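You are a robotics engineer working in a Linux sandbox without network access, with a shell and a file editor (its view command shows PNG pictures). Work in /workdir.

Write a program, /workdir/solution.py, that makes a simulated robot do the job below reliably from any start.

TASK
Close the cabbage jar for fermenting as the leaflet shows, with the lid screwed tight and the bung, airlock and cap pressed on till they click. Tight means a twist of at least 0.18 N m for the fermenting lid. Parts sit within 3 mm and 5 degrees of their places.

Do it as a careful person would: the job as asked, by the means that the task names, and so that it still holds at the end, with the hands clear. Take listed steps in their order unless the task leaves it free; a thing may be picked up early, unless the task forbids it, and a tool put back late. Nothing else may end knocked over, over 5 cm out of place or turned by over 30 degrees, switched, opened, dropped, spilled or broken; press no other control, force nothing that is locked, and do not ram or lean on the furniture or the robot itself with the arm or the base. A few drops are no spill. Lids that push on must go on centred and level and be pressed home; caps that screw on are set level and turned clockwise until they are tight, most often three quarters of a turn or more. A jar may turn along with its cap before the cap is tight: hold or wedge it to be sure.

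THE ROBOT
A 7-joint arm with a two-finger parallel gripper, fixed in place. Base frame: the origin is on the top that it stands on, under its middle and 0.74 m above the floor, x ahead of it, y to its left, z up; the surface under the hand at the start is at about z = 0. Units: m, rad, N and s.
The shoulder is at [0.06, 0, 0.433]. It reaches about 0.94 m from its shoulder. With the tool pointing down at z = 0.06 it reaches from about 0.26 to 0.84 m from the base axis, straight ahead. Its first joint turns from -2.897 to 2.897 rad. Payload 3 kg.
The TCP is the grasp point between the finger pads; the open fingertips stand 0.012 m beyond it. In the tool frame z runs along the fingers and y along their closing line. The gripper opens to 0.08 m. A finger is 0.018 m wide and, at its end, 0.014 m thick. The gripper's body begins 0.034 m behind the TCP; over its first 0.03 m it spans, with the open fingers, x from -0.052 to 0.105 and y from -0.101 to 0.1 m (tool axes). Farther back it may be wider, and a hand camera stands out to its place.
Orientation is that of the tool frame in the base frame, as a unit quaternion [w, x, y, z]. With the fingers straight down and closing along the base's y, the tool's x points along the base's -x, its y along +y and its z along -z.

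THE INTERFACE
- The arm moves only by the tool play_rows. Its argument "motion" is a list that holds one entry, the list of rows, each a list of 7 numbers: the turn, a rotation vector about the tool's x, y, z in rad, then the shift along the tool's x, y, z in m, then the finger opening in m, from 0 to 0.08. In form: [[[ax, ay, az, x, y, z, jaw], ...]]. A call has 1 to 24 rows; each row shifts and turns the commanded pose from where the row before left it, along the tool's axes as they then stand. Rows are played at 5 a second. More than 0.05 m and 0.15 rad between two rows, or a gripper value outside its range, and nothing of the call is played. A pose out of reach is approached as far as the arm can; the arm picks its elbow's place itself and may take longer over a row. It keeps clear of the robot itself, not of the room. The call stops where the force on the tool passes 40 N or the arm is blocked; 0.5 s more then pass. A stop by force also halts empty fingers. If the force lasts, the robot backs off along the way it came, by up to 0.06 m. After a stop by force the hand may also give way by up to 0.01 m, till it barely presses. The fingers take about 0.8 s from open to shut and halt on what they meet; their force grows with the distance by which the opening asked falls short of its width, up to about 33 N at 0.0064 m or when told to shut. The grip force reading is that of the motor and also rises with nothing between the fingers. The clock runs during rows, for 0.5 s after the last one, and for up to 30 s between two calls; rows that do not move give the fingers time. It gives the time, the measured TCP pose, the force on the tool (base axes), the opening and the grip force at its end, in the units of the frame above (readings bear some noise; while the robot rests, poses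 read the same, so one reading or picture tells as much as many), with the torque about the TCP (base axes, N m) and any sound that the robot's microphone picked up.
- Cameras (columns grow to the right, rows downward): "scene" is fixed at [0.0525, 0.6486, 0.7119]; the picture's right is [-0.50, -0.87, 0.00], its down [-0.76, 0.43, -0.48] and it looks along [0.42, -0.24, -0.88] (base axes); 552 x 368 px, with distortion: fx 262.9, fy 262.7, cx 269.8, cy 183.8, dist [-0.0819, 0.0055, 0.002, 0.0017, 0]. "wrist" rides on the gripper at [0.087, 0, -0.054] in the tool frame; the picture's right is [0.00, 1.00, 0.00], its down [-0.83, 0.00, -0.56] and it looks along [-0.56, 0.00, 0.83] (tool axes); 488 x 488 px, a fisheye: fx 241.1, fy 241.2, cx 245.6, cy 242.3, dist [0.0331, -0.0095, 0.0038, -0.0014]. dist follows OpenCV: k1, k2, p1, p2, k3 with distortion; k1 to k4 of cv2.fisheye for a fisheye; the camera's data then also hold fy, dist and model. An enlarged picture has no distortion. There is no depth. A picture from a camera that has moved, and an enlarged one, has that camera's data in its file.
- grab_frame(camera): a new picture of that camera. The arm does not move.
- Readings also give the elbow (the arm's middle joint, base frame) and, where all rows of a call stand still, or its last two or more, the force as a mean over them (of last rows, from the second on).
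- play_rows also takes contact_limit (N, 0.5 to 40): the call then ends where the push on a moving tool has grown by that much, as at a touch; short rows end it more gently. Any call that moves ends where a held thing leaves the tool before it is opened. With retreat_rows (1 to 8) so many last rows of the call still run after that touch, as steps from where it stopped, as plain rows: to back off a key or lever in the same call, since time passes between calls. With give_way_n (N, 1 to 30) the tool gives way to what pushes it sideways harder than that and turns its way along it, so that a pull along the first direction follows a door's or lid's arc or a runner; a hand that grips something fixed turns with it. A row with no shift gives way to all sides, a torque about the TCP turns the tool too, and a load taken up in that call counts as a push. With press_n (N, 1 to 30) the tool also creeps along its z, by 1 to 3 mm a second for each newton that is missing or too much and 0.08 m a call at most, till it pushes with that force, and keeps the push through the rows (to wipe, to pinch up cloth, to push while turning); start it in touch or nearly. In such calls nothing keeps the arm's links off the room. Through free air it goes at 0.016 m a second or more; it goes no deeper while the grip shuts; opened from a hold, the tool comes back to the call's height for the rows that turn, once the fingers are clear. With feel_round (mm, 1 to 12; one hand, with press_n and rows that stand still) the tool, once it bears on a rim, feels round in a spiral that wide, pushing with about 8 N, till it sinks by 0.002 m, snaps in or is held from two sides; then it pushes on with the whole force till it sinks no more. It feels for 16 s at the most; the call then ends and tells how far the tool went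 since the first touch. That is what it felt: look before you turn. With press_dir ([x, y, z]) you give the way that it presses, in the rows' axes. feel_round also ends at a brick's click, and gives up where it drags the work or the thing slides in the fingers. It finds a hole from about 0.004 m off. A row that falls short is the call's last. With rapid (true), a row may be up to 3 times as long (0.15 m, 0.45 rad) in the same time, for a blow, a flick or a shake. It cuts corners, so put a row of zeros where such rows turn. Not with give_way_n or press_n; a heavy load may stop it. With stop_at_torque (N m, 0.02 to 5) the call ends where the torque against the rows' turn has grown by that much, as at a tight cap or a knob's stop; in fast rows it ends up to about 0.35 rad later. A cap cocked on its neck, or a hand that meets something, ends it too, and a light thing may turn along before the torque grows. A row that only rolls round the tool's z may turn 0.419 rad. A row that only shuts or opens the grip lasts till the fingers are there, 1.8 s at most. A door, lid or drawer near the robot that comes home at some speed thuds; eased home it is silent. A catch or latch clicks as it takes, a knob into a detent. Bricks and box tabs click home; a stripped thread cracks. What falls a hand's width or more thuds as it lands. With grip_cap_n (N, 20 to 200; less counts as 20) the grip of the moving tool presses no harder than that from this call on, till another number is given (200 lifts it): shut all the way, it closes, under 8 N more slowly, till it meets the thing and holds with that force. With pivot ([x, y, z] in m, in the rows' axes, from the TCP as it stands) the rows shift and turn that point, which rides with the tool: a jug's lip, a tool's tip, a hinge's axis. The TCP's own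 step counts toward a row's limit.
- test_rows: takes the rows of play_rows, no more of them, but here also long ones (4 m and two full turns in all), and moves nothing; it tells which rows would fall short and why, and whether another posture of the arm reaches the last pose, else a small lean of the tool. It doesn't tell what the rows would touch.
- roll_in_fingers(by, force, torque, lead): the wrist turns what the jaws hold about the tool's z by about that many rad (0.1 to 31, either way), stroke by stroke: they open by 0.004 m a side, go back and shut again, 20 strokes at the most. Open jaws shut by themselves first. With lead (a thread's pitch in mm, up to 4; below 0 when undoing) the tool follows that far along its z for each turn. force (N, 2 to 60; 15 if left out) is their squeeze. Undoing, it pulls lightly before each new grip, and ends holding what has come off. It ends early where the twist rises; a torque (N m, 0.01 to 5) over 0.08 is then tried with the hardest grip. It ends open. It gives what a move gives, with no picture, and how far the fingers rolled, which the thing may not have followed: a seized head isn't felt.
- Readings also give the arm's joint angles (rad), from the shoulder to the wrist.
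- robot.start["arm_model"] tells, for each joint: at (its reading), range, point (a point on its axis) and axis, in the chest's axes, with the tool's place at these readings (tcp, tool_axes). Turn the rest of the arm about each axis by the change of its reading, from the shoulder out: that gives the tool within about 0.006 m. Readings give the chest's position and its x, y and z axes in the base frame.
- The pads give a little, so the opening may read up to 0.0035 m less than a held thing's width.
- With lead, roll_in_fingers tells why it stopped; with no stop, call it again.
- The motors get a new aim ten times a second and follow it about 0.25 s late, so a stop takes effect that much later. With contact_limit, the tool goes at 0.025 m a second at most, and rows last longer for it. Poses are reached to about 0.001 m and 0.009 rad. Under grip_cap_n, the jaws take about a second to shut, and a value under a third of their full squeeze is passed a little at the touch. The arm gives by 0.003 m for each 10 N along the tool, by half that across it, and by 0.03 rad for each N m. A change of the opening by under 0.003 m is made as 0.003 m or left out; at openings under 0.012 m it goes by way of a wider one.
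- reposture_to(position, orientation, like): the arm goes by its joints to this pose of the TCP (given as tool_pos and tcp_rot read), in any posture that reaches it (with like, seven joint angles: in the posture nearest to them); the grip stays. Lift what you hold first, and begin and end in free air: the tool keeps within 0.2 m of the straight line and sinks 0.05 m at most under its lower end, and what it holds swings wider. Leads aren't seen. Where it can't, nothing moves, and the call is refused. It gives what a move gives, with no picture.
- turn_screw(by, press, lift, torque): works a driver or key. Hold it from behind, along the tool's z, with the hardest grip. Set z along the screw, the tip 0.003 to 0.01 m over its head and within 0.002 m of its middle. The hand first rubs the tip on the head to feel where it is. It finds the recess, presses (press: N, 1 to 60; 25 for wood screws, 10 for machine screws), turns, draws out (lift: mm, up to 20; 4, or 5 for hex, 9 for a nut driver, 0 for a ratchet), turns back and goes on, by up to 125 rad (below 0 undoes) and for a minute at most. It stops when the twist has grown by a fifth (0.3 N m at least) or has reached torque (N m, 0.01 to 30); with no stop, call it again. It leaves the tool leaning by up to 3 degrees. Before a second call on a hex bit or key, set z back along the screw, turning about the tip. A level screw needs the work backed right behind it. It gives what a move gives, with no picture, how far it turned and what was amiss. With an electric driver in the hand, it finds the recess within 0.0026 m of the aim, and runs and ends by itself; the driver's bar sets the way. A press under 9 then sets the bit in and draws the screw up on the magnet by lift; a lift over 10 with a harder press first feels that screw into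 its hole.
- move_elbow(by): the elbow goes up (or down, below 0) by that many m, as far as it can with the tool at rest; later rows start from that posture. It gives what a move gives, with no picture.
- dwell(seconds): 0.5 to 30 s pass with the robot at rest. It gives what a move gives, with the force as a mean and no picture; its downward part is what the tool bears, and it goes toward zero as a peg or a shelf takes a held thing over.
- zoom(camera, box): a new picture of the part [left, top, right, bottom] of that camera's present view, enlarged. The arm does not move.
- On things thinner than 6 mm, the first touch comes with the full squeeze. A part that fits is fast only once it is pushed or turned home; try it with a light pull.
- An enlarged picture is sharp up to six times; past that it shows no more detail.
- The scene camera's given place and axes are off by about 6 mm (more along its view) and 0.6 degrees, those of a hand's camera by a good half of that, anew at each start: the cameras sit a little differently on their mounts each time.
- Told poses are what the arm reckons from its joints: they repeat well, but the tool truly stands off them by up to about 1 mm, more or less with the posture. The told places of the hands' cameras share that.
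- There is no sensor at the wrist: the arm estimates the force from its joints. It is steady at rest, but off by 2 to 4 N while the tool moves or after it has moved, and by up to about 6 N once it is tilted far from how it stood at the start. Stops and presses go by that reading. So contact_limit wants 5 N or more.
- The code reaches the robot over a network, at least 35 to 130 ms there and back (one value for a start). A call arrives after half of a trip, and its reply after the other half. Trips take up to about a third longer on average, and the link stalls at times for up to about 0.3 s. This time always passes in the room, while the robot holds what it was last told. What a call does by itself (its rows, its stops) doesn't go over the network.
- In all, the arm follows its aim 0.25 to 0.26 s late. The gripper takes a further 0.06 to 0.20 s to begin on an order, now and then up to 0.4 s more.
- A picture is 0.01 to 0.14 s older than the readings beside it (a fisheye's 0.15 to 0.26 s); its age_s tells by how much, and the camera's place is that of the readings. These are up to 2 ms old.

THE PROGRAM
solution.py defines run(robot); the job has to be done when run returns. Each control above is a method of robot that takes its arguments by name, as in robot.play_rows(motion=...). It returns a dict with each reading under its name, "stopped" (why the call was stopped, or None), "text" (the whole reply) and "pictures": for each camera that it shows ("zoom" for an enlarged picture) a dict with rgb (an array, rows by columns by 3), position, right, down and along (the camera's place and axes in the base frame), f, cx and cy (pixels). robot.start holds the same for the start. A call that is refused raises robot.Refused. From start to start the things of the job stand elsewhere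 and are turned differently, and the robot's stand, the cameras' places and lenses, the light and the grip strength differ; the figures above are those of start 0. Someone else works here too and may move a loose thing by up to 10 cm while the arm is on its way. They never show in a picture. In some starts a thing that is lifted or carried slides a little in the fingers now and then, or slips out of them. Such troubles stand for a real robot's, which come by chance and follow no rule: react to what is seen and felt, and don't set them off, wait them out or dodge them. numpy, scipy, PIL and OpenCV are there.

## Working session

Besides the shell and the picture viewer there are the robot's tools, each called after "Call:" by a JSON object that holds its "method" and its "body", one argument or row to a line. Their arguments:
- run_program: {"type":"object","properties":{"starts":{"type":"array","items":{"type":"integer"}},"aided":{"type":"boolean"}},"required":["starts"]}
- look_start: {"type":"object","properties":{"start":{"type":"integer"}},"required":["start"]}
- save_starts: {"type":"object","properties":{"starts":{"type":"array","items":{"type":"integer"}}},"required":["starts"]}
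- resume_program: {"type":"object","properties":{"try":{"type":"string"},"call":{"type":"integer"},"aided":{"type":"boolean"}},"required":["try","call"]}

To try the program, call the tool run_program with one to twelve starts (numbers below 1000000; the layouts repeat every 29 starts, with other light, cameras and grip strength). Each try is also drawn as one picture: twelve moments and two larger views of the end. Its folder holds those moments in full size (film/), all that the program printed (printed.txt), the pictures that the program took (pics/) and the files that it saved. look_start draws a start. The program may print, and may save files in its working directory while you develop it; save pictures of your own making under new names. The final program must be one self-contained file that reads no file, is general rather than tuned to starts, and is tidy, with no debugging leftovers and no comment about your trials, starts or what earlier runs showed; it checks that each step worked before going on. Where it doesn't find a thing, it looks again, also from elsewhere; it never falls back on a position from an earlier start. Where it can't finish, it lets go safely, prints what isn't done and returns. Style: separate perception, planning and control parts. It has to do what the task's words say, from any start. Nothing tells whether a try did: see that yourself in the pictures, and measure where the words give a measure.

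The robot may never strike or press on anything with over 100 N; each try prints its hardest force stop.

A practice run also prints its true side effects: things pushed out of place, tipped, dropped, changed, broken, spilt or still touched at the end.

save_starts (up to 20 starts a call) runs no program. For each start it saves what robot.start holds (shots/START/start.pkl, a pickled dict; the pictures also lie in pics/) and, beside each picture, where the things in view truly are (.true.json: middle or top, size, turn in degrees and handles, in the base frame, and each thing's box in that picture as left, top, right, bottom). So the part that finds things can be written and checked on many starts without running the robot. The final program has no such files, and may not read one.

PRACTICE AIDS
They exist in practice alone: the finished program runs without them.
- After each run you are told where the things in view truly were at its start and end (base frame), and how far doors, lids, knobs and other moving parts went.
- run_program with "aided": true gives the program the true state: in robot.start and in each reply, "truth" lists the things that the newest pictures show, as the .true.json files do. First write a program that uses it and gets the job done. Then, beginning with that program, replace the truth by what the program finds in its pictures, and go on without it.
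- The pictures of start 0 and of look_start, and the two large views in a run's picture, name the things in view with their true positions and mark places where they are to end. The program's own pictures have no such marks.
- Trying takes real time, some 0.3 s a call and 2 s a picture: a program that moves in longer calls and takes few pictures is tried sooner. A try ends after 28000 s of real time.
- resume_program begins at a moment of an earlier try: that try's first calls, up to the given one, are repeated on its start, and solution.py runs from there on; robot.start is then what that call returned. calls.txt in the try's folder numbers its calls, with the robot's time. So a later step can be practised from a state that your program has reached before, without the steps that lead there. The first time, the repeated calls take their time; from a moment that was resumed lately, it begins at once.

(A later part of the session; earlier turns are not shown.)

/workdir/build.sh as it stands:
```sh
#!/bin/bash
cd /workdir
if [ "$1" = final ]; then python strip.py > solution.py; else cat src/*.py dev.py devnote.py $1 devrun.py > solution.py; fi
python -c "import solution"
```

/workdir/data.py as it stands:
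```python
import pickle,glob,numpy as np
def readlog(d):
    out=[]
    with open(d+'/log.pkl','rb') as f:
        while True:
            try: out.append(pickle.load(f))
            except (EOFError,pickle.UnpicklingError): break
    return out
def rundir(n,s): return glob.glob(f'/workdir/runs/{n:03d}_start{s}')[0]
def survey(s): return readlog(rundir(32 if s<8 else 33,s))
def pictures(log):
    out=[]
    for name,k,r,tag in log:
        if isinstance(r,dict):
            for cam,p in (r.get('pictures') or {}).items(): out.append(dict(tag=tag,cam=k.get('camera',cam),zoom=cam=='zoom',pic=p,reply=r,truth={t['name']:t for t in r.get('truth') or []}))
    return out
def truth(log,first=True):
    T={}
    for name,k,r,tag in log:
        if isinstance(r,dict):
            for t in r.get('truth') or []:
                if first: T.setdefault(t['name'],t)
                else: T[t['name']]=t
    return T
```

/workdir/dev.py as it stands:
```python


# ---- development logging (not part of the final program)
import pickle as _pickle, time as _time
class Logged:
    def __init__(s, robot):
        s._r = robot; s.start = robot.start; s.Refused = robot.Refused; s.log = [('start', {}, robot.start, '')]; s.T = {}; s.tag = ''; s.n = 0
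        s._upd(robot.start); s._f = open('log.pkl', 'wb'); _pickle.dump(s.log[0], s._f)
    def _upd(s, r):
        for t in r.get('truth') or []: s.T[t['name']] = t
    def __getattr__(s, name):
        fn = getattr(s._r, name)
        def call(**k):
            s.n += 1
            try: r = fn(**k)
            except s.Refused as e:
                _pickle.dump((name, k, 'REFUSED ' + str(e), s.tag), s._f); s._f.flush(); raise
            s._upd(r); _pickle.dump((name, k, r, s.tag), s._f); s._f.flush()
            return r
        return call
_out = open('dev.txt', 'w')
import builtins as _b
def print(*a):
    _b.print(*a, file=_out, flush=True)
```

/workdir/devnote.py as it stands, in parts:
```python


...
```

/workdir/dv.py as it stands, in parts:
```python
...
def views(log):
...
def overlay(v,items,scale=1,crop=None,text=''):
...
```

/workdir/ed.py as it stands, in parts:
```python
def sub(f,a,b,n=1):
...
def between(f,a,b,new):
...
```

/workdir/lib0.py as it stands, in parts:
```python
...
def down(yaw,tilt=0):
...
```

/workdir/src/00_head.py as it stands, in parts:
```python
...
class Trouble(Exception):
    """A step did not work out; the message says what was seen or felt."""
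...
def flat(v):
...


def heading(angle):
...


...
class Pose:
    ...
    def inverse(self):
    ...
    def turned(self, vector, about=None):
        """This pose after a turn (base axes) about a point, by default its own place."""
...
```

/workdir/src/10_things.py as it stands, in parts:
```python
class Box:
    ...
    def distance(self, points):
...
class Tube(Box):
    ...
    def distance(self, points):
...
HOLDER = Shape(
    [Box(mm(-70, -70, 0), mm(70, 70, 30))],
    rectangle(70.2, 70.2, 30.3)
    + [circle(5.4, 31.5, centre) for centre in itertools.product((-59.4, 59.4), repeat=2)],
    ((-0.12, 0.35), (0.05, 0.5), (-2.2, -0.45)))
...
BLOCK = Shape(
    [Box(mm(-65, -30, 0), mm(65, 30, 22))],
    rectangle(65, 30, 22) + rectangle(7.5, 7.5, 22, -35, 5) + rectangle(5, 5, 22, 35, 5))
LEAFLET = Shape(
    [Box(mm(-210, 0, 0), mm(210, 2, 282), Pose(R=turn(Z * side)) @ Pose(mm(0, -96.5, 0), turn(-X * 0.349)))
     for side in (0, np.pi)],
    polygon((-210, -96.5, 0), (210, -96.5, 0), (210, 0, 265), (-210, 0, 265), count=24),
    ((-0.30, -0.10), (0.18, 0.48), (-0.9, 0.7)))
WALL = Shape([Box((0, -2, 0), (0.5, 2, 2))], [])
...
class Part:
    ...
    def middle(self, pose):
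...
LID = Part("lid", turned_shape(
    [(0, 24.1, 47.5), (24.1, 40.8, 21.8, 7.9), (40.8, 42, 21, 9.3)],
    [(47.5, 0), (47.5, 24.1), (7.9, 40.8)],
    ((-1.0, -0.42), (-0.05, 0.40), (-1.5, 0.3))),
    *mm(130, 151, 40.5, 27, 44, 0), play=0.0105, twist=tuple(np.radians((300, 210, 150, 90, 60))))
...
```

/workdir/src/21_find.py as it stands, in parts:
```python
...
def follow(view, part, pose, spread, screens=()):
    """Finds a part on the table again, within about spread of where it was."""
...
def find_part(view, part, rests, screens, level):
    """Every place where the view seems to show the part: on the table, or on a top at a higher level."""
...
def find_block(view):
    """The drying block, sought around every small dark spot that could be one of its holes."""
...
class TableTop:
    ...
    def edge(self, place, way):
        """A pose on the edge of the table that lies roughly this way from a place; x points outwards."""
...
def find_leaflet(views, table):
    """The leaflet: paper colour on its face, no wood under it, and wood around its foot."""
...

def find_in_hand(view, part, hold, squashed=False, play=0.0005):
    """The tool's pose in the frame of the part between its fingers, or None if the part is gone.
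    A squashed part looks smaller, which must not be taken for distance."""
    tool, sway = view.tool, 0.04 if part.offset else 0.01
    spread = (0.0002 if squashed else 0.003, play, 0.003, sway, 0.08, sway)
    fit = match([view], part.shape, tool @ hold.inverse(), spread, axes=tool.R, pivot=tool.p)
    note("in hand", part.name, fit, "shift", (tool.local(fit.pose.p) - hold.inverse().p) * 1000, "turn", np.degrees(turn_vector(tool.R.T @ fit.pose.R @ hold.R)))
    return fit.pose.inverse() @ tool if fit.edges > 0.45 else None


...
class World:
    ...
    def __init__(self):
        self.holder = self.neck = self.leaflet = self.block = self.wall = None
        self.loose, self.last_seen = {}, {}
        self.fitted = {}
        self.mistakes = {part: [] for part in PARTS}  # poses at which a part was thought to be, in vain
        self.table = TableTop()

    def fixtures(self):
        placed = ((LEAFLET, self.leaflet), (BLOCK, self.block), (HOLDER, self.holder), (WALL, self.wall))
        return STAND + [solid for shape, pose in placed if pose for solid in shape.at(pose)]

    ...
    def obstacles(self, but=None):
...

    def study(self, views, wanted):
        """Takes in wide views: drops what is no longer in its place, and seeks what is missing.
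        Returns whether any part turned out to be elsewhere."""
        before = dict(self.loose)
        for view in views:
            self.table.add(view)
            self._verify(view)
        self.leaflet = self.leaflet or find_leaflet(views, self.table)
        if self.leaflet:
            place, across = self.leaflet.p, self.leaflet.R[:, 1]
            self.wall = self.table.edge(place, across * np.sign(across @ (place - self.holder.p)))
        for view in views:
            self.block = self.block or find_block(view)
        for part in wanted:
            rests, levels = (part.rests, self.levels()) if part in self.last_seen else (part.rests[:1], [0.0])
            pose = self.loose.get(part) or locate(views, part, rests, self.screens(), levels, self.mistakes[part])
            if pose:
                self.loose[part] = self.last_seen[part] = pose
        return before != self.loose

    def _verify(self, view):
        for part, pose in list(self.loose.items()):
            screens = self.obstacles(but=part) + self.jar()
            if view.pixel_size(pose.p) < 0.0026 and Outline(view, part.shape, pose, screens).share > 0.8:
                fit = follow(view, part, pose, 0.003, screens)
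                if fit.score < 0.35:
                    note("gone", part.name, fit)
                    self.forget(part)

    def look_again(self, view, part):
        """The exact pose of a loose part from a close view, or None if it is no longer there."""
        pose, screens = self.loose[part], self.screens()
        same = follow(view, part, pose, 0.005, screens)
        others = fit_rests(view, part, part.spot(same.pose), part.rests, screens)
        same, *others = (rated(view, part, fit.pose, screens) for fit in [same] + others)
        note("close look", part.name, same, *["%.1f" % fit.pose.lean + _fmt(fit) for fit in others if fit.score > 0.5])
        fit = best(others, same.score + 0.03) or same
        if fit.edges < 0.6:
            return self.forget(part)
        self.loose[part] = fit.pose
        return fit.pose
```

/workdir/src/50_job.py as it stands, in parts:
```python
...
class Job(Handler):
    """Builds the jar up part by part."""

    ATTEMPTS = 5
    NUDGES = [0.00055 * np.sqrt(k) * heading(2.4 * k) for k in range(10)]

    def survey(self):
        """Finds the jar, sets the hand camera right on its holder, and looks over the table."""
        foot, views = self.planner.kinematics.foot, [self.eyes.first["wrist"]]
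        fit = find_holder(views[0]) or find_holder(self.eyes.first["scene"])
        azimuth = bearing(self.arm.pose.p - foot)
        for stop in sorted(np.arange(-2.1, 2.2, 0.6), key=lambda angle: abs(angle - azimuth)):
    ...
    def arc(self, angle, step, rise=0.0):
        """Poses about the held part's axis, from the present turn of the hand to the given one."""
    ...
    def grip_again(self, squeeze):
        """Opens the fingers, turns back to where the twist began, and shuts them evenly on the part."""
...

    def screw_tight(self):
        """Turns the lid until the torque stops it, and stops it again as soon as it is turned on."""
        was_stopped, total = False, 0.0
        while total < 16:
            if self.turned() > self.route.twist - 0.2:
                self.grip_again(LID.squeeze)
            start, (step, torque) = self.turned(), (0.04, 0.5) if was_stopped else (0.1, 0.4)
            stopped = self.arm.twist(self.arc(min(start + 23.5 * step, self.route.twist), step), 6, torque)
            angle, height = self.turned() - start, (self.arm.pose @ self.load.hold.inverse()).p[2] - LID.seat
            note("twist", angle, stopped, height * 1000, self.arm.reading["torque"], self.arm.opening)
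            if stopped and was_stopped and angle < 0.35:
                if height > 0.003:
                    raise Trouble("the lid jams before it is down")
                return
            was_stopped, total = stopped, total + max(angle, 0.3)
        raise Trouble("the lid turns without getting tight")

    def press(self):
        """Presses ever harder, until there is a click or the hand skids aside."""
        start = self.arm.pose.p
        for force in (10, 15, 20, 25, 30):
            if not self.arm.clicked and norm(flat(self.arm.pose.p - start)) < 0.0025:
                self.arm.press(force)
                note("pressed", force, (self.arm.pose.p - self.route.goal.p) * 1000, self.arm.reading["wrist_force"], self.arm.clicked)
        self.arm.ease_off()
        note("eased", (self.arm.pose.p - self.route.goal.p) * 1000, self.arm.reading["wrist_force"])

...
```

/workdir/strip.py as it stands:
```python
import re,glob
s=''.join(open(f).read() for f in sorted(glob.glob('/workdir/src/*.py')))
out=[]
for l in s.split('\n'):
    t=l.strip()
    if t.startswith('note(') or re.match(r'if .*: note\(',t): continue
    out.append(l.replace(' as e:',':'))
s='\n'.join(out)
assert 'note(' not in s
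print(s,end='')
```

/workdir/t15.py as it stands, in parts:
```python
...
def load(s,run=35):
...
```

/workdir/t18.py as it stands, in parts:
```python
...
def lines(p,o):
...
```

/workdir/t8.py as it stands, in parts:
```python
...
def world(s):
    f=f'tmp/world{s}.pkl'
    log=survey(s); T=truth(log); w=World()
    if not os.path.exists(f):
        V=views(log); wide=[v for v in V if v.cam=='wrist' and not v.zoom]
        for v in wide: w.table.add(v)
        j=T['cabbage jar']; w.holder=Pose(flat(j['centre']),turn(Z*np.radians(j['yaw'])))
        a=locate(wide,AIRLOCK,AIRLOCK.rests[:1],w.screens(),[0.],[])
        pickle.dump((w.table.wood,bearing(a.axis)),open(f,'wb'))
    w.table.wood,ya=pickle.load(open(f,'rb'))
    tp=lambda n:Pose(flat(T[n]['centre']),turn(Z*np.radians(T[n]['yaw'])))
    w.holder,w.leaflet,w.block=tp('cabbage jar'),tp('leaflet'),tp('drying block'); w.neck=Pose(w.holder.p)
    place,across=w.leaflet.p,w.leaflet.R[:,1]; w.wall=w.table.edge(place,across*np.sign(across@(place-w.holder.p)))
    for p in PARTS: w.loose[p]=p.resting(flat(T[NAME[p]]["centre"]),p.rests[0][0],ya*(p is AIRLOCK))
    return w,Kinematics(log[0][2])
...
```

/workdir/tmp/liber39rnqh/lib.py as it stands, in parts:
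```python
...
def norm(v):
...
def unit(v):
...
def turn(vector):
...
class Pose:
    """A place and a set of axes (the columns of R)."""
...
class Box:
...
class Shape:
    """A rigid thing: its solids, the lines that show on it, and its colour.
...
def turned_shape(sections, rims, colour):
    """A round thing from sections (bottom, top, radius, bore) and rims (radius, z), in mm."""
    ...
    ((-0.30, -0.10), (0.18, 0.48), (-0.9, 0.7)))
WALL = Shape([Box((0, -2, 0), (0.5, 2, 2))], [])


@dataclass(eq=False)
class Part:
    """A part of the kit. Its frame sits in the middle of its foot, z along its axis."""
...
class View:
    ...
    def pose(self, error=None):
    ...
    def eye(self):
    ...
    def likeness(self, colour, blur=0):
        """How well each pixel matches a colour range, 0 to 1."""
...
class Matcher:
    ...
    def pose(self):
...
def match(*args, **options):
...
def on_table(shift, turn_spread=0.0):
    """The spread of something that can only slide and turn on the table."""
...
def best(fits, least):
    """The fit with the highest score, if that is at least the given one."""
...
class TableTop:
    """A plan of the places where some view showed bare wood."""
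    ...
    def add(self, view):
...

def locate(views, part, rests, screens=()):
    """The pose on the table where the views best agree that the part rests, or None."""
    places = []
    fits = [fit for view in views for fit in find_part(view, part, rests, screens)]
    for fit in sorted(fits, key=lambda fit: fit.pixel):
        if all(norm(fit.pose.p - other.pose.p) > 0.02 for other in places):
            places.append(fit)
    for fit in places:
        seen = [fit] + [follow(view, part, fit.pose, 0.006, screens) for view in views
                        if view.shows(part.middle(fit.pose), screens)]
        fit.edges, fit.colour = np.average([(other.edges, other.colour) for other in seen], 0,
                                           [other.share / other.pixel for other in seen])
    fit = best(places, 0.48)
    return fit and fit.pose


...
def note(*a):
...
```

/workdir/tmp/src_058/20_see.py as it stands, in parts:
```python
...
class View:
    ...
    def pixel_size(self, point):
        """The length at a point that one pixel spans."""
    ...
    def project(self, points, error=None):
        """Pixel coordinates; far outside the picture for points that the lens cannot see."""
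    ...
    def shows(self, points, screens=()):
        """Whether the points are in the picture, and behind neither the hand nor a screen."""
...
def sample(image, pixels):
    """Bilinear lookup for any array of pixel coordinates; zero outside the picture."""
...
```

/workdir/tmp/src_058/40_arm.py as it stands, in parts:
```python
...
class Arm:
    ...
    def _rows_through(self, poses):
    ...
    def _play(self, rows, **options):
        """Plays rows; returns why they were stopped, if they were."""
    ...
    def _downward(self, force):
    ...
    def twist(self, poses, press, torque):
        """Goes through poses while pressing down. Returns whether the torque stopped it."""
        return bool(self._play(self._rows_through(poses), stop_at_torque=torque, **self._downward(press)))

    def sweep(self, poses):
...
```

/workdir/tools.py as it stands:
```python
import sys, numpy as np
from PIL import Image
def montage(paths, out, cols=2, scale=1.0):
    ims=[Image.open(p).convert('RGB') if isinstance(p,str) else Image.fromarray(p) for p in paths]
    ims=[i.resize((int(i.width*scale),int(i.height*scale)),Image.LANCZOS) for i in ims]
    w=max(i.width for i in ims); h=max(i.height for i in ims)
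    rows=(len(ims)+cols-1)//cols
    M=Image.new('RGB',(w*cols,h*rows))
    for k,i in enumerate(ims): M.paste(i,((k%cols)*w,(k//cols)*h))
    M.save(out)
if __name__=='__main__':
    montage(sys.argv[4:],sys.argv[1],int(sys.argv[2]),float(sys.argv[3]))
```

```bash
cd /workdir && cat > t43.py <<'E'
from dv import *
ims=[]
for run,s in [(63,2),(63,9),(63,10),(63,11),(59,12),(59,13),(59,14),(56,6),(56,7),(56,8),(32,0),(32,1),(32,3),(32,4),(32,5)]:
    log=readlog(rundir(run,s)); V=[v for v in views(log[:170]) if v.cam=='wrist' and not v.zoom]
    T=truth(log)
    for nm,r,z in (('kraut mixing bowl',0.1,0.125),('green cabbage',0.05,0.068)):
        if nm not in T: print(s,nm,'none'); continue
        c=flat(np.array(T[nm]['centre']))+Z*z
        pts=c+np.concatenate([k*r*heading(np.arange(24)*np.pi/12) for k in (0.3,0.6,1)])
        vs=sorted([v for v in V if v.shows(pts).mean()>0.9],key=lambda v:v.pixel_size(c))
        if not vs: print(s,nm,'unseen'); continue
        v=vs[0]; t=sample(v.tint,v.project(pts))-v.camera.wood
        print(s,nm[-7:],len(vs),np.round(np.percentile(t,(10,50,90),axis=0).T,2).tolist())
        ims.append(overlay(v,[],crop=(c,0.25,200),text=str(s)))
cv2.imwrite('tmp/m1.png',montage(ims,7)[...,::-1] if False else np.vstack([np.hstack((ims+[ims[0]*0]*7)[i:i+7]) for i in range(0,len(ims),7)])[...,::-1])
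E
python t43.py
```

```text
2 ng bowl 3 [[-0.23, -0.22, -0.2], [0.31, 0.37, 0.41], [-0.6, -0.33, 0.56]]
2 cabbage 5 [[-0.41, -0.37, -0.34], [-0.11, -0.02, 0.08], [0.18, 0.27, 0.36]]
9 ng bowl 1 [[-0.23, -0.21, -0.19], [0.29, 0.37, 0.42], [-0.54, -0.26, 0.25]]
9 cabbage 5 [[-0.42, -0.38, -0.35], [-0.11, -0.02, 0.1], [0.16, 0.28, 0.4]]
10 ng bowl 3 [[-0.23, -0.22, -0.19], [0.28, 0.38, 0.42], [-0.78, -0.45, 0.11]]
10 cabbage 6 [[-0.42, -0.39, -0.35], [-0.1, -0.04, 0.06], [0.1, 0.29, 0.46]]
11 ng bowl 1 [[-0.24, -0.21, -0.19], [0.22, 0.3, 0.39], [-0.54, -0.13, 0.3]]
11 cabbage 4 [[-0.41, -0.37, -0.33], [-0.13, -0.02, 0.09], [0.07, 0.14, 0.27]]
12 ng bowl 2 [[-0.24, -0.22, -0.2], [0.31, 0.36, 0.41], [-0.63, -0.4, 0.09]]
12 cabbage 2 [[-0.42, -0.39, -0.35], [-0.11, -0.01, 0.08], [0.11, 0.18, 0.27]]
13 ng bowl 2 [[-0.24, -0.22, -0.2], [0.25, 0.36, 0.41], [-0.75, -0.21, 0.35]]
13 cabbage 2 [[-0.4, -0.37, -0.34], [-0.14, -0.06, 0.02], [0.12, 0.22, 0.29]]
14 kraut mixing bowl unseen
14 cabbage 3 [[-0.4, -0.37, -0.34], [-0.12, -0.02, 0.06], [-0.02, 0.17, 0.27]]
6 ng bowl 3 [[-0.26, -0.23, -0.2], [0.33, 0.39, 0.48], [-0.6, -0.36, 0.58]]
6 cabbage 3 [[-0.43, -0.39, -0.34], [-0.13, -0.05, 0.1], [0.18, 0.34, 0.5]]
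7 ng bowl 2 [[-0.24, -0.21, -0.19], [0.31, 0.38, 0.42], [-0.51, -0.12, 0.26]]
7 cabbage 2 [[-0.41, -0.37, -0.34], [-0.1, -0.01, 0.09], [0.15, 0.25, 0.36]]
8 ng bowl 4 [[-0.25, -0.21, -0.19], [0.28, 0.37, 0.43], [-1.02, -0.52, 0.4]]
8 cabbage 3 [[-0.45, -0.4, -0.36], [-0.11, -0.03, 0.07], [0.0, 0.18, 0.33]]
0 kraut mixing bowl none
0 cabbage 3 [[-0.41, -0.37, -0.33], [-0.12, -0.03, 0.09], [-0.0, 0.12, 0.26]]
1 kraut mixing bowl none
1 cabbage 2 [[-0.42, -0.37, -0.35], [-0.1, 0.02, 0.09], [0.11, 0.24, 0.35]]
3 kraut mixing bowl none
3 cabbage 2 [[-0.42, -0.38, -0.36], [-0.1, -0.01, 0.05], [0.08, 0.23, 0.33]]
4 kraut mixing bowl none
4 cabbage 4 [[-0.41, -0.37, -0.34], [-0.11, -0.05, 0.08], [0.13, 0.21, 0.31]]
5 kraut mixing bowl none
5 cabbage 3 [[-0.43, -0.39, -0.36], [-0.12, -0.04, 0.09], [0.16, 0.3, 0.46]]
```

View /workdir/tmp/m1.png

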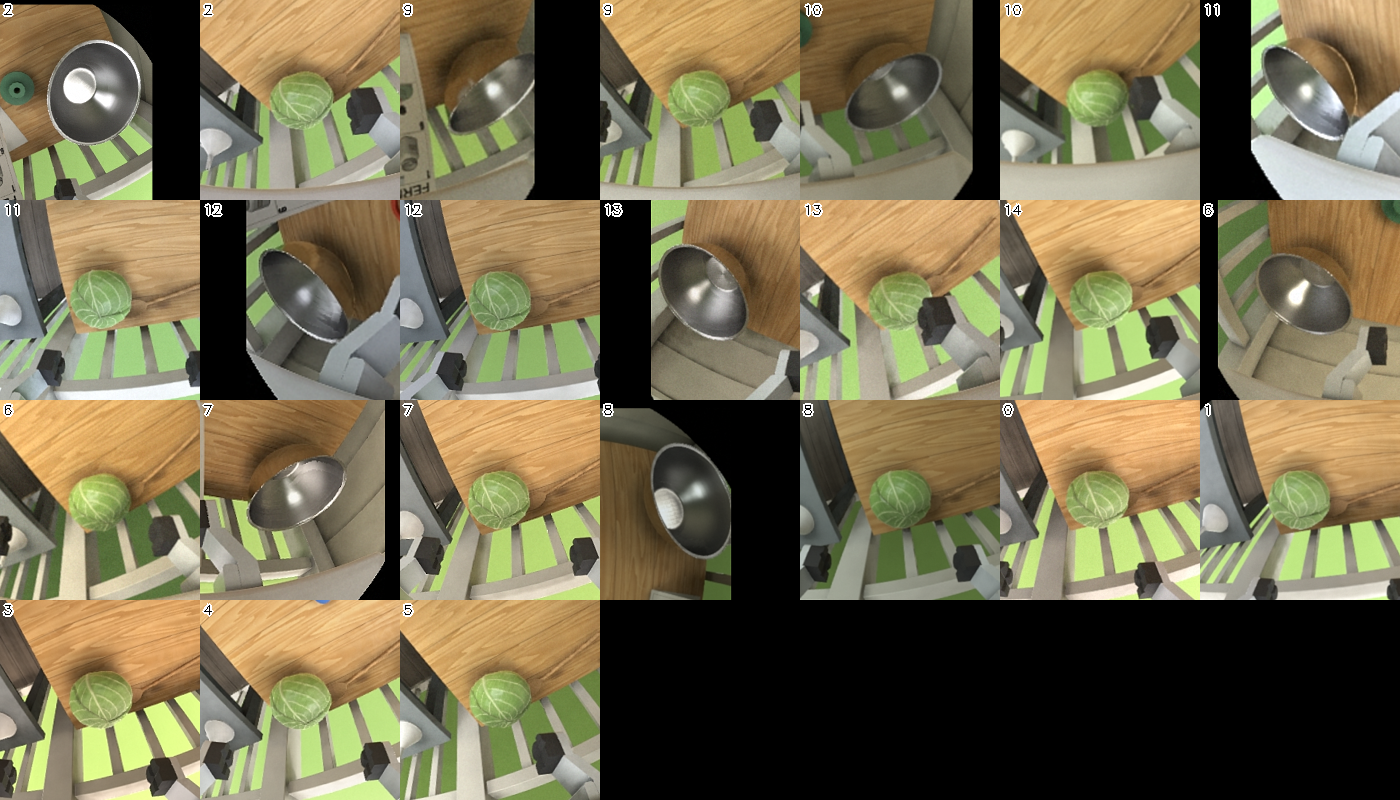

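```bash
cd /workdir && cp -r src tmp/src_063 && cat src/00_head.py | sed -n 1,125p && cat ed.py
```

```text
"""Close the cabbage jar for fermenting, in the order of the leaflet.

Sections: shared geometry, perception, planning, control, and the job itself.
Lengths are in metres unless they pass through mm(); poses are in the base frame.
"""
import copy
import functools
import itertools
import re
from dataclasses import dataclass, replace

import cv2
import numpy as np
from scipy import ndimage
from scipy.optimize import least_squares
from scipy.spatial.transform import Rotation

# ======================================================================================
# Shared geometry
# ======================================================================================

X, Y, Z = np.eye(3)


class Trouble(Exception):
    """A step did not work out; the message says what was seen or felt."""


class NoWay(Trouble):
    """No route was found that the arm can take."""


def mm(*values):
    return np.squeeze(np.array(values, float)) / 1000.0


def norm(v):
    return np.linalg.norm(v, axis=-1)


def unit(v):
    return v / np.maximum(norm(v), 1e-12)[..., None]


def flat(v):
    return np.asarray(v, float) * (1, 1, 0)


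def heading(angle):
    return np.stack([np.cos(angle), np.sin(angle), np.zeros_like(angle, float)], -1)


def bearing(v):
    return np.arctan2(v[..., 1], v[..., 0])


def wrap(angle):
    return (angle + np.pi) % (2 * np.pi) - np.pi


def turn(vector):
    return Rotation.from_rotvec(vector).as_matrix()


def turn_vector(matrix):
    return Rotation.from_matrix(matrix).as_rotvec()


def turn_between(a, b):
    """The shortest turn that takes the unit vector a to the unit vector b."""
    axis = np.cross(a, b)
    if norm(axis) < 1e-9:
        axis = np.cross(a, X if abs(a[0]) < 0.9 else Y)
    return turn(unit(axis) * np.arccos(np.clip(a @ b, -1, 1)))


def hand_down(yaw, tilt=0.0):
    """Tool axes with the camera side towards yaw; a positive tilt lifts the camera."""
    x = heading(yaw)
    return np.stack([x, np.cross(-Z, x), -Z], 1) @ turn(Y * tilt)


class Pose:
    """A place and a set of axes (the columns of R)."""

    def __init__(self, p=(0, 0, 0), R=None):
        self.p = np.array(p, float)
        self.R = np.eye(3) if R is None else np.array(R, float)

    def __matmul__(self, other):
        if isinstance(other, Pose):
            return Pose(self.p + self.R @ other.p, self.R @ other.R)
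        return np.asarray(other) @ self.R.T + self.p

    def __add__(self, shift):
        return Pose(self.p + shift, self.R)

    @property
    def axis(self):
        return self.R[:, 2]

    @property
    def lean(self):
        return np.arccos(np.clip(self.R[2, 2], -1, 1))

    def inverse(self):
        return Pose(-self.p @ self.R, self.R.T)

    def local(self, points):
        return (points - self.p) @ self.R

    def at_height(self, z):
        return Pose((self.p[0], self.p[1], z), self.R)

    def turned(self, vector, about=None):
        """This pose after a turn (base axes) about a point, by default its own place."""
        about = self.p if about is None else about
        return Pose(about + turn(vector) @ (self.p - about), turn(vector) @ self.R)

    def towards(self, other, share):
        return Pose(self.p + share * (other.p - self.p),
                    self.R @ turn(share * turn_vector(self.R.T @ other.R)))

    def gap(self, other):
        return norm(other.p - self.p), norm(turn_vector(self.R.T @ other.R))
def sub(f,a,b,n=1):
    f='/workdir/src/'+{'head':'00_head','things':'10_things','see':'20_see','find':'21_find','kin':'30_kin','plan':'31_plan','arm':'40_arm','job':'50_job'}[f]+'.py'
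    s=open(f).read(); assert s.count(a)>=1,(f,a); assert n==0 or s.count(a)==1,('many',f,a); open(f,'w').write(s.replace(a,b))
def between(f,a,b,new):
    f='/workdir/src/'+{'head':'00_head','things':'10_things','see':'20_see','find':'21_find','kin':'30_kin','plan':'31_plan','arm':'40_arm','job':'50_job'}[f]+'.py'
    s=open(f).read(); i=s.index(a); j=s.index(b,i) if b else len(s); open(f,'w').write(s[:i]+new+s[j:])
```

```bash
cd /workdir && python - <<'E'
from ed import *
sub('things','''WALL = Shape([Box((0, -2, 0), (0.5, 2, 2))], [])
''','''WALL = Shape([Box((0, -2, 0), (0.5, 2, 2))], [])
BOWL = turned_shape([(0, 40, 90), (40, 85, 115), (85, 126, 133)], [(129, 125)],
                    ((-0.30, -0.14), (0.24, 0.50), (-1.4, 1.0)))
CABBAGE = turned_shape([(0, 137, 80)], [(74, 68)], ((-0.47, -0.30), (-0.18, 0.16), (-0.4, 0.8)))
''')
sub('find','''def locate(views''','''def find_clutter(view, table, shape):
    """The bowl by its level rim, or the head of cabbage by a rim that faces the eye."""
    radius, _, height = shape.lines[0][0][0]
    face = turned_shape([(-1, 0, 1000 * radius)], [(1000 * radius, 0)], shape.colour)
    places = table.cells[::2, ::2][ndimage.maximum_filter(table.wood, 11)[::2, ::2] > 0.5] + Z * height
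    sight = unit(view.eye - places)
    axes = turn(unit(np.cross(Z, sight)) * np.arccos(sight[:, 2:]) * (shape is CABBAGE))
    ring = face.lines[0][0][::3] @ axes.transpose(0, 2, 1)
    score = sum(weight * sample(view.likeness(shape.colour, 1), view.project(places[:, None] + size * ring)).mean(1)
                for size, weight in ((0.4, 1), (0.85, 1), (1.2, -1)))
    score *= view.shows(places) & (sight[:, 2] > 0.45)
    fits = [match([view], face, Pose(places[i], axes[i]), on_table(0.015)) for i in np.argsort(-score)[:2]]
    fit = best([fit for fit in fits if fit.share > 0.6 and fit.edges > 0.55], 0.5)
    note("clutter", shape is CABBAGE, *fits)
    return fit and Pose(flat(fit.pose.p))


def locate(views''')
E
cat > t44.py <<'E'
from dv import *
import lib
for run,s in [(63,2),(63,9),(63,10),(63,11),(59,12),(59,13),(59,14),(56,6),(56,7),(56,8),(32,0),(32,1),(32,3),(32,4),(32,5)]:
    log=readlog(rundir(run,s)); V=[v for v in views(log) if v.cam=='wrist' and not v.zoom]
    T=truth(log); tt=TableTop()
    for v in V[:6]: tt.add(v)
    for nm,shape in (('kraut mixing bowl',BOWL),('green cabbage',CABBAGE)):
        out=[]; t0=time.time()
        for v in V:
            got=[]; lib.note=lambda *a:got.extend(a[2:])
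            find_clutter(v,tt,shape); f=max(got,key=lambda f:f.score)
            e=norm(flat(f.pose.p-np.array(T[nm]['centre'])))*1000 if nm in T else -1
            if f.score>0.35 and f.share>0.6: out.append('%s%.0f/e%.0f/c%.0f'%('!!' if e>40 else '',e,f.edges*100,f.colour*100))
        print(s,nm[-4:],'%.2fs'%((time.time()-t0)/len(V)),*out)
E
python t44.py
```

```text
2 bowl 0.10s 4/e88/c55 4/e69/c40 6/e57/c56 5/e56/c59 !!50/e79/c49
2 bage 0.08s 2/e62/c35 1/e60/c38 !!372/e45/c34
9 bowl 0.09s
9 bage 0.08s 10/e42/c39 5/e57/c38 7/e50/c22
10 bowl 0.09s 12/e66/c36 11/e76/c26 13/e72/c32 15/e62/c29
10 bage 0.07s 19/e60/c35 12/e60/c35 17/e50/c21 24/e54/c26
11 bowl 0.09s 17/e81/c42
11 bage 0.07s 5/e58/c57 7/e60/c42 9/e58/c42
12 bowl 0.10s
12 bage 0.08s 3/e69/c43 3/e68/c46 !!632/e60/c14 !!866/e44/c31 12/e63/c19 5/e48/c39 2/e60/c29 2/e62/c34 5/e66/c35
13 bowl 0.10s 11/e82/c30
13 bage 0.08s !!891/e46/c26 6/e50/c22 9/e54/c30 !!207/e43/c40
14 bowl 0.09s 6/e83/c45
14 bage 0.07s 4/e73/c19 2/e64/c31
6 bowl 0.09s !!465/e46/c27 2/e90/c53 6/e60/c32 6/e89/c53
6 bage 0.07s 8/e48/c43 1/e58/c38 11/e65/c15 5/e55/c27
7 bowl 0.09s 3/e81/c40 !!422/e47/c24
7 bage 0.07s 3/e65/c37 4/e62/c39
8 bowl 0.09s 9/e53/c34 4/e86/c79
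8 bage 0.07s 5/e60/c59 3/e57/c42 8/e59/c44
0 bowl 0.09s
0 bage 0.08s 12/e58/c38 12/e56/c28 12/e57/c26
1 bowl 0.09s
1 bage 0.08s 4/e63/c17 3/e74/c40
3 bowl 0.09s
3 bage 0.08s 8/e64/c31 4/e57/c26
4 bowl 0.10s
4 bage 0.07s 7/e56/c44 3/e56/c35
5 bowl 0.10s -1/e79/c22
5 bage 0.08s 5/e55/c32 9/e47/c41
```

```bash
cd /workdir && python - <<'E'
from ed import *
sub('find','''    fit = best([fit for fit in fits if fit.share > 0.6 and fit.edges > 0.55], 0.5)
    note("clutter", shape is CABBAGE, *fits)
    return fit and Pose(flat(fit.pose.p))
''','''    return best([fit for fit in fits if fit.share > 0.6 and fit.edges > 0.55], 0.47)
''')
sub('find','''        self.loose, self.last_seen = {}, {}
        self.fitted = {}
''','''        self.clutter = {}  # the fit from the nearest view, for the bowl and the cabbage
        self.loose, self.last_seen, self.fitted = {}, {}, {}
''')
sub('find','''        placed = ((LEAFLET, self.leaflet), (BLOCK, self.block), (HOLDER, self.holder), (WALL, self.wall))
''','''        placed = [(LEAFLET, self.leaflet), (BLOCK, self.block), (HOLDER, self.holder), (WALL, self.wall)]
        placed += [(shape, Pose(flat(fit.pose.p))) for shape, fit in self.clutter.items()]
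''')
between('find','''    def study(self''','''    def _verify''','''    def study(self, views, wanted):
        """Takes in wide views: drops what is no longer in its place, and seeks what is missing.
        Returns whether any part or obstacle turned out to be elsewhere."""
        before = [*self.loose.values(), *(fit.pose for fit in self.clutter.values())]
        for view in views:
            self.table.add(view)
            self._verify(view)
        self._seek_fixtures(views)
        for part in wanted:
            rests, levels = (part.rests, self.levels()) if part in self.last_seen else (part.rests[:1], [0.0])
            pose = self.loose.get(part) or self._locate(views, part, rests, levels)
            if pose:
                self.loose[part] = self.last_seen[part] = pose
        return before != [*self.loose.values(), *(fit.pose for fit in self.clutter.values())]

    def _seek_fixtures(self, views):
        self.leaflet = self.leaflet or find_leaflet(views, self.table)
        if self.leaflet:
            place, across = self.leaflet.p, self.leaflet.R[:, 1]
            self.wall = self.table.edge(place, across * np.sign(across @ (place - self.holder.p)))
        for view in views:
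            self.block = self.block or find_block(view)
            for shape in (BOWL, CABBAGE):
                fit, known = find_clutter(view, self.table, shape), self.clutter.get(shape)
                if fit and (not known or fit.pixel < 0.8 * known.pixel):
                    note("clutter", shape is CABBAGE, fit, fit.pose)
                    self.clutter[shape] = fit

    def _locate(self, views, part, rests, levels):
        """The pose where the views best agree that the part rests, or None."""
        def same(a, b):
            return norm(a.p - b.p) < 0.02 and abs(a.lean - b.lean) < 0.1

        screens, others, places = self.screens(), self.obstacles(but=part), []
        fits = [fit for view in views for level in levels for fit in find_part(view, part, rests, screens, level)]
        for fit in sorted(fits, key=lambda fit: fit.pixel):
            if distance(others, part.middle(fit.pose)) > 0 and not any(same(fit.pose, other.pose) for other in places):
                places.append(fit)
        for fit in places:
            seen = [fit] + [follow(view, part, fit.pose, 0.006, screens) for view in views
                            if view.shows(part.middle(fit.pose), screens)]
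            fit.edges, fit.colour = np.average([(other.edges, other.colour) for other in seen], 0,
                                               [other.share / other.pixel for other in seen])
            fit.edges -= 0.2 * sum(same(fit.pose, mistake) for mistake in self.mistakes[part])
        fit = best(places, 0.48)
        note("located", part.name, fit, fit and fit.pose, len(places))
        return fit and fit.pose

''')
between('find','def locate(views','def find_in_hand','')
sub('arm','''        """Goes through poses while pressing down. Returns whether the torque stopped it."""
        return bool(self._play(self._rows_through(poses), stop_at_torque=torque, **self._downward(press)))
''','''        """Goes through poses while pressing down. Returns why it was stopped; empty if it was not."""
        return self._play(self._rows_through(poses), stop_at_torque=torque, **self._downward(press)) or ""
''')
between('job','    def screw_tight(self):','    def press(self):','''    def screw_tight(self):
        """Turns the lid until the torque stops it, and stops it again as soon as it is turned on."""
        was_hard, stopped, total = False, "", 0.0
        while total < 16:
            if self.turned() > self.route.twist - 0.2 or (stopped and not was_hard):
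                self.grip_again(LID.squeeze)
            start, (step, torque) = self.turned(), (0.04, 0.5) if was_hard else (0.1, 0.4)
            stopped = self.arm.twist(self.arc(min(start + 23.5 * step, self.route.twist), step), 6, torque)
            angle, height = self.turned() - start, (self.arm.pose @ self.load.hold.inverse()).p[2] - LID.seat
            note("twist", angle, stopped[:40], height * 1000, self.arm.reading["torque"], self.arm.opening)
            if "torque" in stopped and was_hard and angle < 0.35:
                if height > 0.003:
                    raise Trouble("the lid jams before it is down")
                return
            was_hard, total = "torque" in stopped, total + max(angle, 0.3)
        raise Trouble("the lid turns without getting tight")

''')
sub('job','ATTEMPTS = 5','ATTEMPTS = 6')
E
grep -n "turn_between\|locate(" src/*.py t8.py; sed -i 's/a=locate(wide,AIRLOCK,AIRLOCK.rests\[:1\],w.screens(),\[0.\],\[\])/a=w._locate(wide,AIRLOCK,AIRLOCK.rests[:1],[0.])/' t8.py; ./build.sh
```

```text
src/00_head.py:69:def turn_between(a, b):
src/21_find.py:289:            pose = self.loose.get(part) or self._locate(views, part, rests, levels)
src/21_find.py:307:    def _locate(self, views, part, rests, levels):
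t8.py:11:        a=locate(wide,AIRLOCK,AIRLOCK.rests[:1],w.screens(),[0.],[])
```

```bash
cd /workdir && python - <<'E'
from ed import *
between('head','def turn_between','def hand_down','')
E
./build.sh; df -h /workdir | tail -1; du -sh runs
```

```text
/dev/vda        252G  5.7G   76G   7% /
4.2G	runs
```

Call:
{"method": "run_program", "body": {
  "starts": [29,30,32,33,34,35,36,37],
  "aided": true
}}

```text
start 29: the program ran to its end; ended at 634 s after 381 calls; force stops 0; side effects: none; picture: runs/064_start29/film.png
truly, at the start (base frame, m): follower disc middle [0.067, 0.604, 0.025], turned 113.0 degrees; stoneware weight middle [0.248, 0.79, 0.02], turned -61.0 degrees; rim seal middle [0.034, 0.787, 0.006], turned 141.0 degrees; airlock bell middle [0.279, 0.345, 0.016], turned 39.0 degrees; fermenting lid middle [0.027, 0.479, 0.021], turned 175.0 degrees; rubber bung middle [0.198, 0.327, 0.011], turned 63.0 degrees; airlock middle [0.394, 0.377, 0.017], turned 112.0 degrees; airlock cap middle [0.408, 0.252, 0.008], turned -145.0 degrees; cabbage jar middle [0.255, 0.46, 0.079], turned -90.0 degrees; leaflet middle [0.588, 0.507, 0.133], turned -86.0 degrees
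truly, at the end (base frame, m): follower disc middle [0.255, 0.46, 0.119], turned 140.0 degrees; airlock bell middle [0.256, 0.461, 0.218], turned 7.0 degrees; fermenting lid middle [0.255, 0.46, 0.151], turned 135.0 degrees; rubber bung middle [0.255, 0.46, 0.173], turned -51.0 degrees; airlock middle [0.255, 0.461, 0.207], turned 70.0 degrees; airlock cap middle [0.255, 0.461, 0.243], turned -130.0 degrees; cabbage jar middle [0.255, 0.46, 0.079], turned -93.0 degrees; leaflet middle [0.588, 0.507, 0.133], turned -86.0 degrees
The jar is closed.

start 30: the program ran to its end; ended at 735 s after 438 calls; force stops 0; side effects: none; picture: runs/064_start30/film.png
truly, at the start (base frame, m): follower disc middle [0.574, 0.28, 0.025], turned 26.0 degrees; stoneware weight middle [0.655, 0.339, 0.02], turned -40.0 degrees; rim seal middle [0.563, 0.649, 0.006], turned 128.0 degrees; airlock bell middle [0.184, 0.086, 0.016], turned -177.0 degrees; fermenting lid middle [0.281, 0.399, 0.021], turned -9.0 degrees; rubber bung middle [0.323, 0.112, 0.011], turned -111.0 degrees; airlock middle [0.37, 0.134, 0.017], turned -107.0 degrees; airlock cap middle [0.38, 0.015, 0.008], turned 13.0 degrees; cabbage jar middle [0.435, 0.216, 0.079], turned -135.0 degrees; leaflet middle [0.708, 0.081, 0.133], turned -145.0 degrees
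truly, at the end (base frame, m): airlock bell middle [0.436, 0.216, 0.217], turned -70.0 degrees; fermenting lid middle [0.435, 0.216, 0.151], turned 128.0 degrees; rubber bung middle [0.435, 0.216, 0.173], turned -52.0 degrees; airlock middle [0.435, 0.216, 0.206], turned 15.0 degrees; airlock cap middle [0.435, 0.216, 0.243], turned -78.0 degrees; cabbage jar middle [0.435, 0.216, 0.079], turned -140.0 degrees; leaflet middle [0.708, 0.081, 0.133], turned -145.0 degrees
airlock: it slipped out of the fingers
airlock: it slipped out of the fingers
The jar is closed.

start 32: the program ran to its end; ended at 300 s after 148 calls; force stops 0; side effects: none; picture: runs/064_start32/film.png
truly, at the start (base frame, m): follower disc middle [0.516, 0.321, 0.025], turned -12.0 degrees; stoneware weight middle [0.636, 0.538, 0.02], turned -75.0 degrees; rim seal middle [0.747, 0.467, 0.006], turned 130.0 degrees; airlock bell middle [0.179, 0.021, 0.016], turned 24.0 degrees; fermenting lid middle [0.68, 0.297, 0.021], turned -121.0 degrees; rubber bung middle [0.423, 0.209, 0.011], turned 56.0 degrees; airlock middle [0.409, -0.021, 0.017], turned -139.0 degrees; airlock cap middle [0.308, -0.189, 0.008], turned -15.0 degrees; cabbage jar middle [0.506, 0.145, 0.079], turned -135.0 degrees
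truly, at the end (base frame, m): follower disc middle [0.506, 0.145, 0.119], turned 50.0 degrees; stoneware weight middle [0.506, 0.146, 0.119], turned 75.0 degrees; rim seal middle [0.789, 0.513, 0.006], turned 129.0 degrees; airlock bell middle [0.179, 0.021, 0.016], turned 24.0 degrees; fermenting lid middle [0.68, 0.297, 0.021], turned -121.0 degrees; rubber bung middle [0.423, 0.209, 0.011], turned 56.0 degrees; airlock middle [0.409, -0.021, 0.017], turned -139.0 degrees; airlock cap middle [0.308, -0.189, 0.008], turned -15.0 degrees
rim seal: the hand finds no clear way
rim seal: the hand finds no clear way
rim seal: the hand finds no clear way
rim seal: the hand finds no clear way
rim seal: the hand finds no clear way
Stopped: the rim seal could not be put on. Not done: rim seal, lid, bung, airlock, bell, cap.

start 33: the program ran to its end; ended at 709 s after 435 calls; force stops 1, the hardest at 76 N; side effects: none; picture: runs/064_start33/film.png
truly, at the start (base frame, m): follower disc middle [0.312, 0.397, 0.025], turned -127.0 degrees; stoneware weight middle [0.206, 0.416, 0.02], turned -167.0 degrees; rim seal middle [0.292, 0.666, 0.006], turned 39.0 degrees; airlock bell middle [0.32, 0.06, 0.016], turned 1.0 degrees; fermenting lid middle [0.33, 0.526, 0.021], turned 24.0 degrees; rubber bung middle [0.103, 0.226, 0.011], turned -61.0 degrees; airlock middle [0.248, 0.08, 0.017], turned -173.0 degrees; airlock cap middle [0.404, -0.149, 0.008], turned -80.0 degrees; cabbage jar middle [0.255, 0.26, 0.079], turned -90.0 degrees; leaflet middle [0.552, 0.347, 0.133], turned -86.0 degrees
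truly, at the end (base frame, m): airlock bell middle [0.256, 0.262, 0.217], turned 32.0 degrees; fermenting lid middle [0.255, 0.261, 0.151], turned 47.0 degrees; rubber bung middle [0.255, 0.261, 0.173], turned -140.0 degrees; airlock middle [0.255, 0.261, 0.206], turned 37.0 degrees; airlock cap middle [0.255, 0.261, 0.243], turned -34.0 degrees; cabbage jar middle [0.255, 0.261, 0.079], turned -91.0 degrees; leaflet middle [0.552, 0.347, 0.133], turned -86.0 degrees
bung: it slipped out of the fingers
The jar is closed.

start 34: the program ran to its end; ended at 764 s after 478 calls; force stops 0; side effects: none; picture: runs/064_start34/film.png
truly, at the start (base frame, m): follower disc middle [0.343, -0.445, 0.025], turned -132.0 degrees; stoneware weight middle [0.106, -0.566, 0.02], turned -176.0 degrees; rim seal middle [0.476, -0.417, 0.006], turned -83.0 degrees; airlock bell middle [0.183, -0.282, 0.016], turned -131.0 degrees; fermenting lid middle [0.435, -0.733, 0.021], turned 150.0 degrees; rubber bung middle [-0.205, -0.16, 0.011], turned -125.0 degrees; airlock middle [0.03, -0.218, 0.017], turned -21.0 degrees; airlock cap middle [0.12, -0.271, 0.008], turned -117.0 degrees; cabbage jar middle [0.11, -0.4, 0.079], turned 135.0 degrees
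truly, at the end (base frame, m): airlock bell middle [0.109, -0.401, 0.217], turned 79.0 degrees; fermenting lid middle [0.11, -0.4, 0.151], turned 108.0 degrees; rubber bung middle [0.11, -0.4, 0.173], turned -76.0 degrees; airlock middle [0.109, -0.4, 0.206], turned -99.0 degrees; airlock cap middle [0.109, -0.401, 0.243], turned -102.0 degrees; cabbage jar middle [0.11, -0.4, 0.079], turned 131.0 degrees; leaflet middle [-0.071, -0.684, 0.133], turned 131.0 degrees
bung: it slipped out of the fingers
The jar is closed.

start 35: the program ran to its end; ended at 736 s after 472 calls; force stops 1, the hardest at 66 N; side effects: none; picture: runs/064_start35/film.png
truly, at the start (base frame, m): follower disc middle [0.277, 0.093, 0.025], turned -166.0 degrees; stoneware weight middle [0.724, 0.429, 0.02], turned 8.0 degrees; rim seal middle [0.338, 0.264, 0.006], turned -27.0 degrees; airlock bell middle [0.384, -0.088, 0.016], turned 14.0 degrees; fermenting lid middle [0.686, 0.155, 0.021], turned 141.0 degrees; rubber bung middle [0.336, -0.136, 0.011], turned -130.0 degrees; airlock middle [0.431, -0.149, 0.017], turned 141.0 degrees; airlock cap middle [0.083, -0.338, 0.008], turned -56.0 degrees; cabbage jar middle [0.4, 0.039, 0.079], turned -135.0 degrees; leaflet middle [0.618, -0.206, 0.133], turned -135.0 degrees
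truly, at the end (base frame, m): stoneware weight middle [0.399, 0.038, 0.119], turned 152.0 degrees; airlock bell middle [0.399, 0.038, 0.217], turned -31.0 degrees; fermenting lid middle [0.4, 0.039, 0.151], turned 113.0 degrees; rubber bung middle [0.4, 0.039, 0.173], turned 14.0 degrees; airlock middle [0.4, 0.039, 0.206], turned 13.0 degrees; airlock cap middle [0.4, 0.039, 0.242], turned 156.0 degrees; cabbage jar middle [0.4, 0.039, 0.079], turned -140.0 degrees; leaflet middle [0.618, -0.206, 0.133], turned -135.0 degrees
bung: the bung sticks on the jar
bung: it slipped out of the fingers
The jar is closed.

start 36: the program ran to its end; ended at 723 s after 460 calls; force stops 1, the hardest at 40 N; side effects: none; picture: runs/064_start36/film.png
truly, at the start (base frame, m): follower disc middle [0.318, 0.251, 0.025], turned 65.0 degrees; stoneware weight middle [0.64, 0.179, 0.02], turned -149.0 degrees; rim seal middle [0.61, 0.587, 0.006], turned -154.0 degrees; airlock bell middle [0.414, -0.013, 0.016], turned -68.0 degrees; fermenting lid middle [0.549, 0.419, 0.021], turned -73.0 degrees; rubber bung middle [0.35, -0.046, 0.011], turned -68.0 degrees; airlock middle [0.258, 0.083, 0.017], turned -151.0 degrees; airlock cap middle [0.217, -0.18, 0.008], turned 142.0 degrees; leaflet middle [0.706, -0.032, 0.133], turned -128.0 degrees; cabbage jar middle [0.435, 0.145, 0.079], turned -135.0 degrees
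truly, at the end (base frame, m): follower disc middle [0.435, 0.145, 0.119], turned 137.0 degrees; stoneware weight middle [0.435, 0.145, 0.119], turned -79.0 degrees; airlock bell middle [0.436, 0.146, 0.217], turned -97.0 degrees; fermenting lid middle [0.435, 0.145, 0.151], turned -70.0 degrees; rubber bung middle [0.435, 0.145, 0.173], turned -77.0 degrees; airlock middle [0.435, 0.145, 0.206], turned 24.0 degrees; airlock cap middle [0.435, 0.146, 0.243], turned -158.0 degrees; cabbage jar middle [0.435, 0.145, 0.079], turned -140.0 degrees; leaflet middle [0.706, -0.032, 0.133], turned -128.0 degrees
bung: the bung does not show between the fingers
bung: the bung does not show between the fingers
The jar is closed.

start 37: the program ran to its end; ended at 937 s after 610 calls; force stops 0; side effects: none; picture: runs/064_start37/film.png
truly, at the start (base frame, m): follower disc middle [0.634, 0.487, 0.025], turned 135.0 degrees; stoneware weight middle [0.416, 0.346, 0.02], turned -142.0 degrees; rim seal middle [0.764, 0.454, 0.006], turned -159.0 degrees; airlock bell middle [0.563, 0.114, 0.016], turned -24.0 degrees; fermenting lid middle [0.671, 0.316, 0.021], turned -26.0 degrees; rubber bung middle [0.417, 0.066, 0.011], turned -96.0 degrees; airlock middle [0.329, 0.078, 0.017], turned -47.0 degrees; airlock cap middle [0.207, 0.182, 0.008], turned -115.0 degrees; cabbage jar middle [0.506, 0.216, 0.079], turned -135.0 degrees
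truly, at the end (base frame, m): follower disc middle [0.5, 0.215, 0.119], turned -157.0 degrees; stoneware weight middle [0.5, 0.216, 0.119], turned -131.0 degrees; airlock bell middle [0.506, 0.216, 0.217], turned -8.0 degrees; fermenting lid middle [0.506, 0.216, 0.151], turned -85.0 degrees; rubber bung middle [0.506, 0.216, 0.173], turned -92.0 degrees; airlock middle [0.506, 0.216, 0.206], turned 15.0 degrees; airlock cap middle [0.506, 0.216, 0.243], turned 95.0 degrees; cabbage jar middle [0.506, 0.216, 0.079], turned -140.0 degrees; leaflet middle [0.805, 0.05, 0.133], turned -141.0 degrees
weight: it slipped out of the fingers
lid: it slipped out of the fingers
bung: the bung does not go on
bung: the bung does not click
The jar is closed.
```

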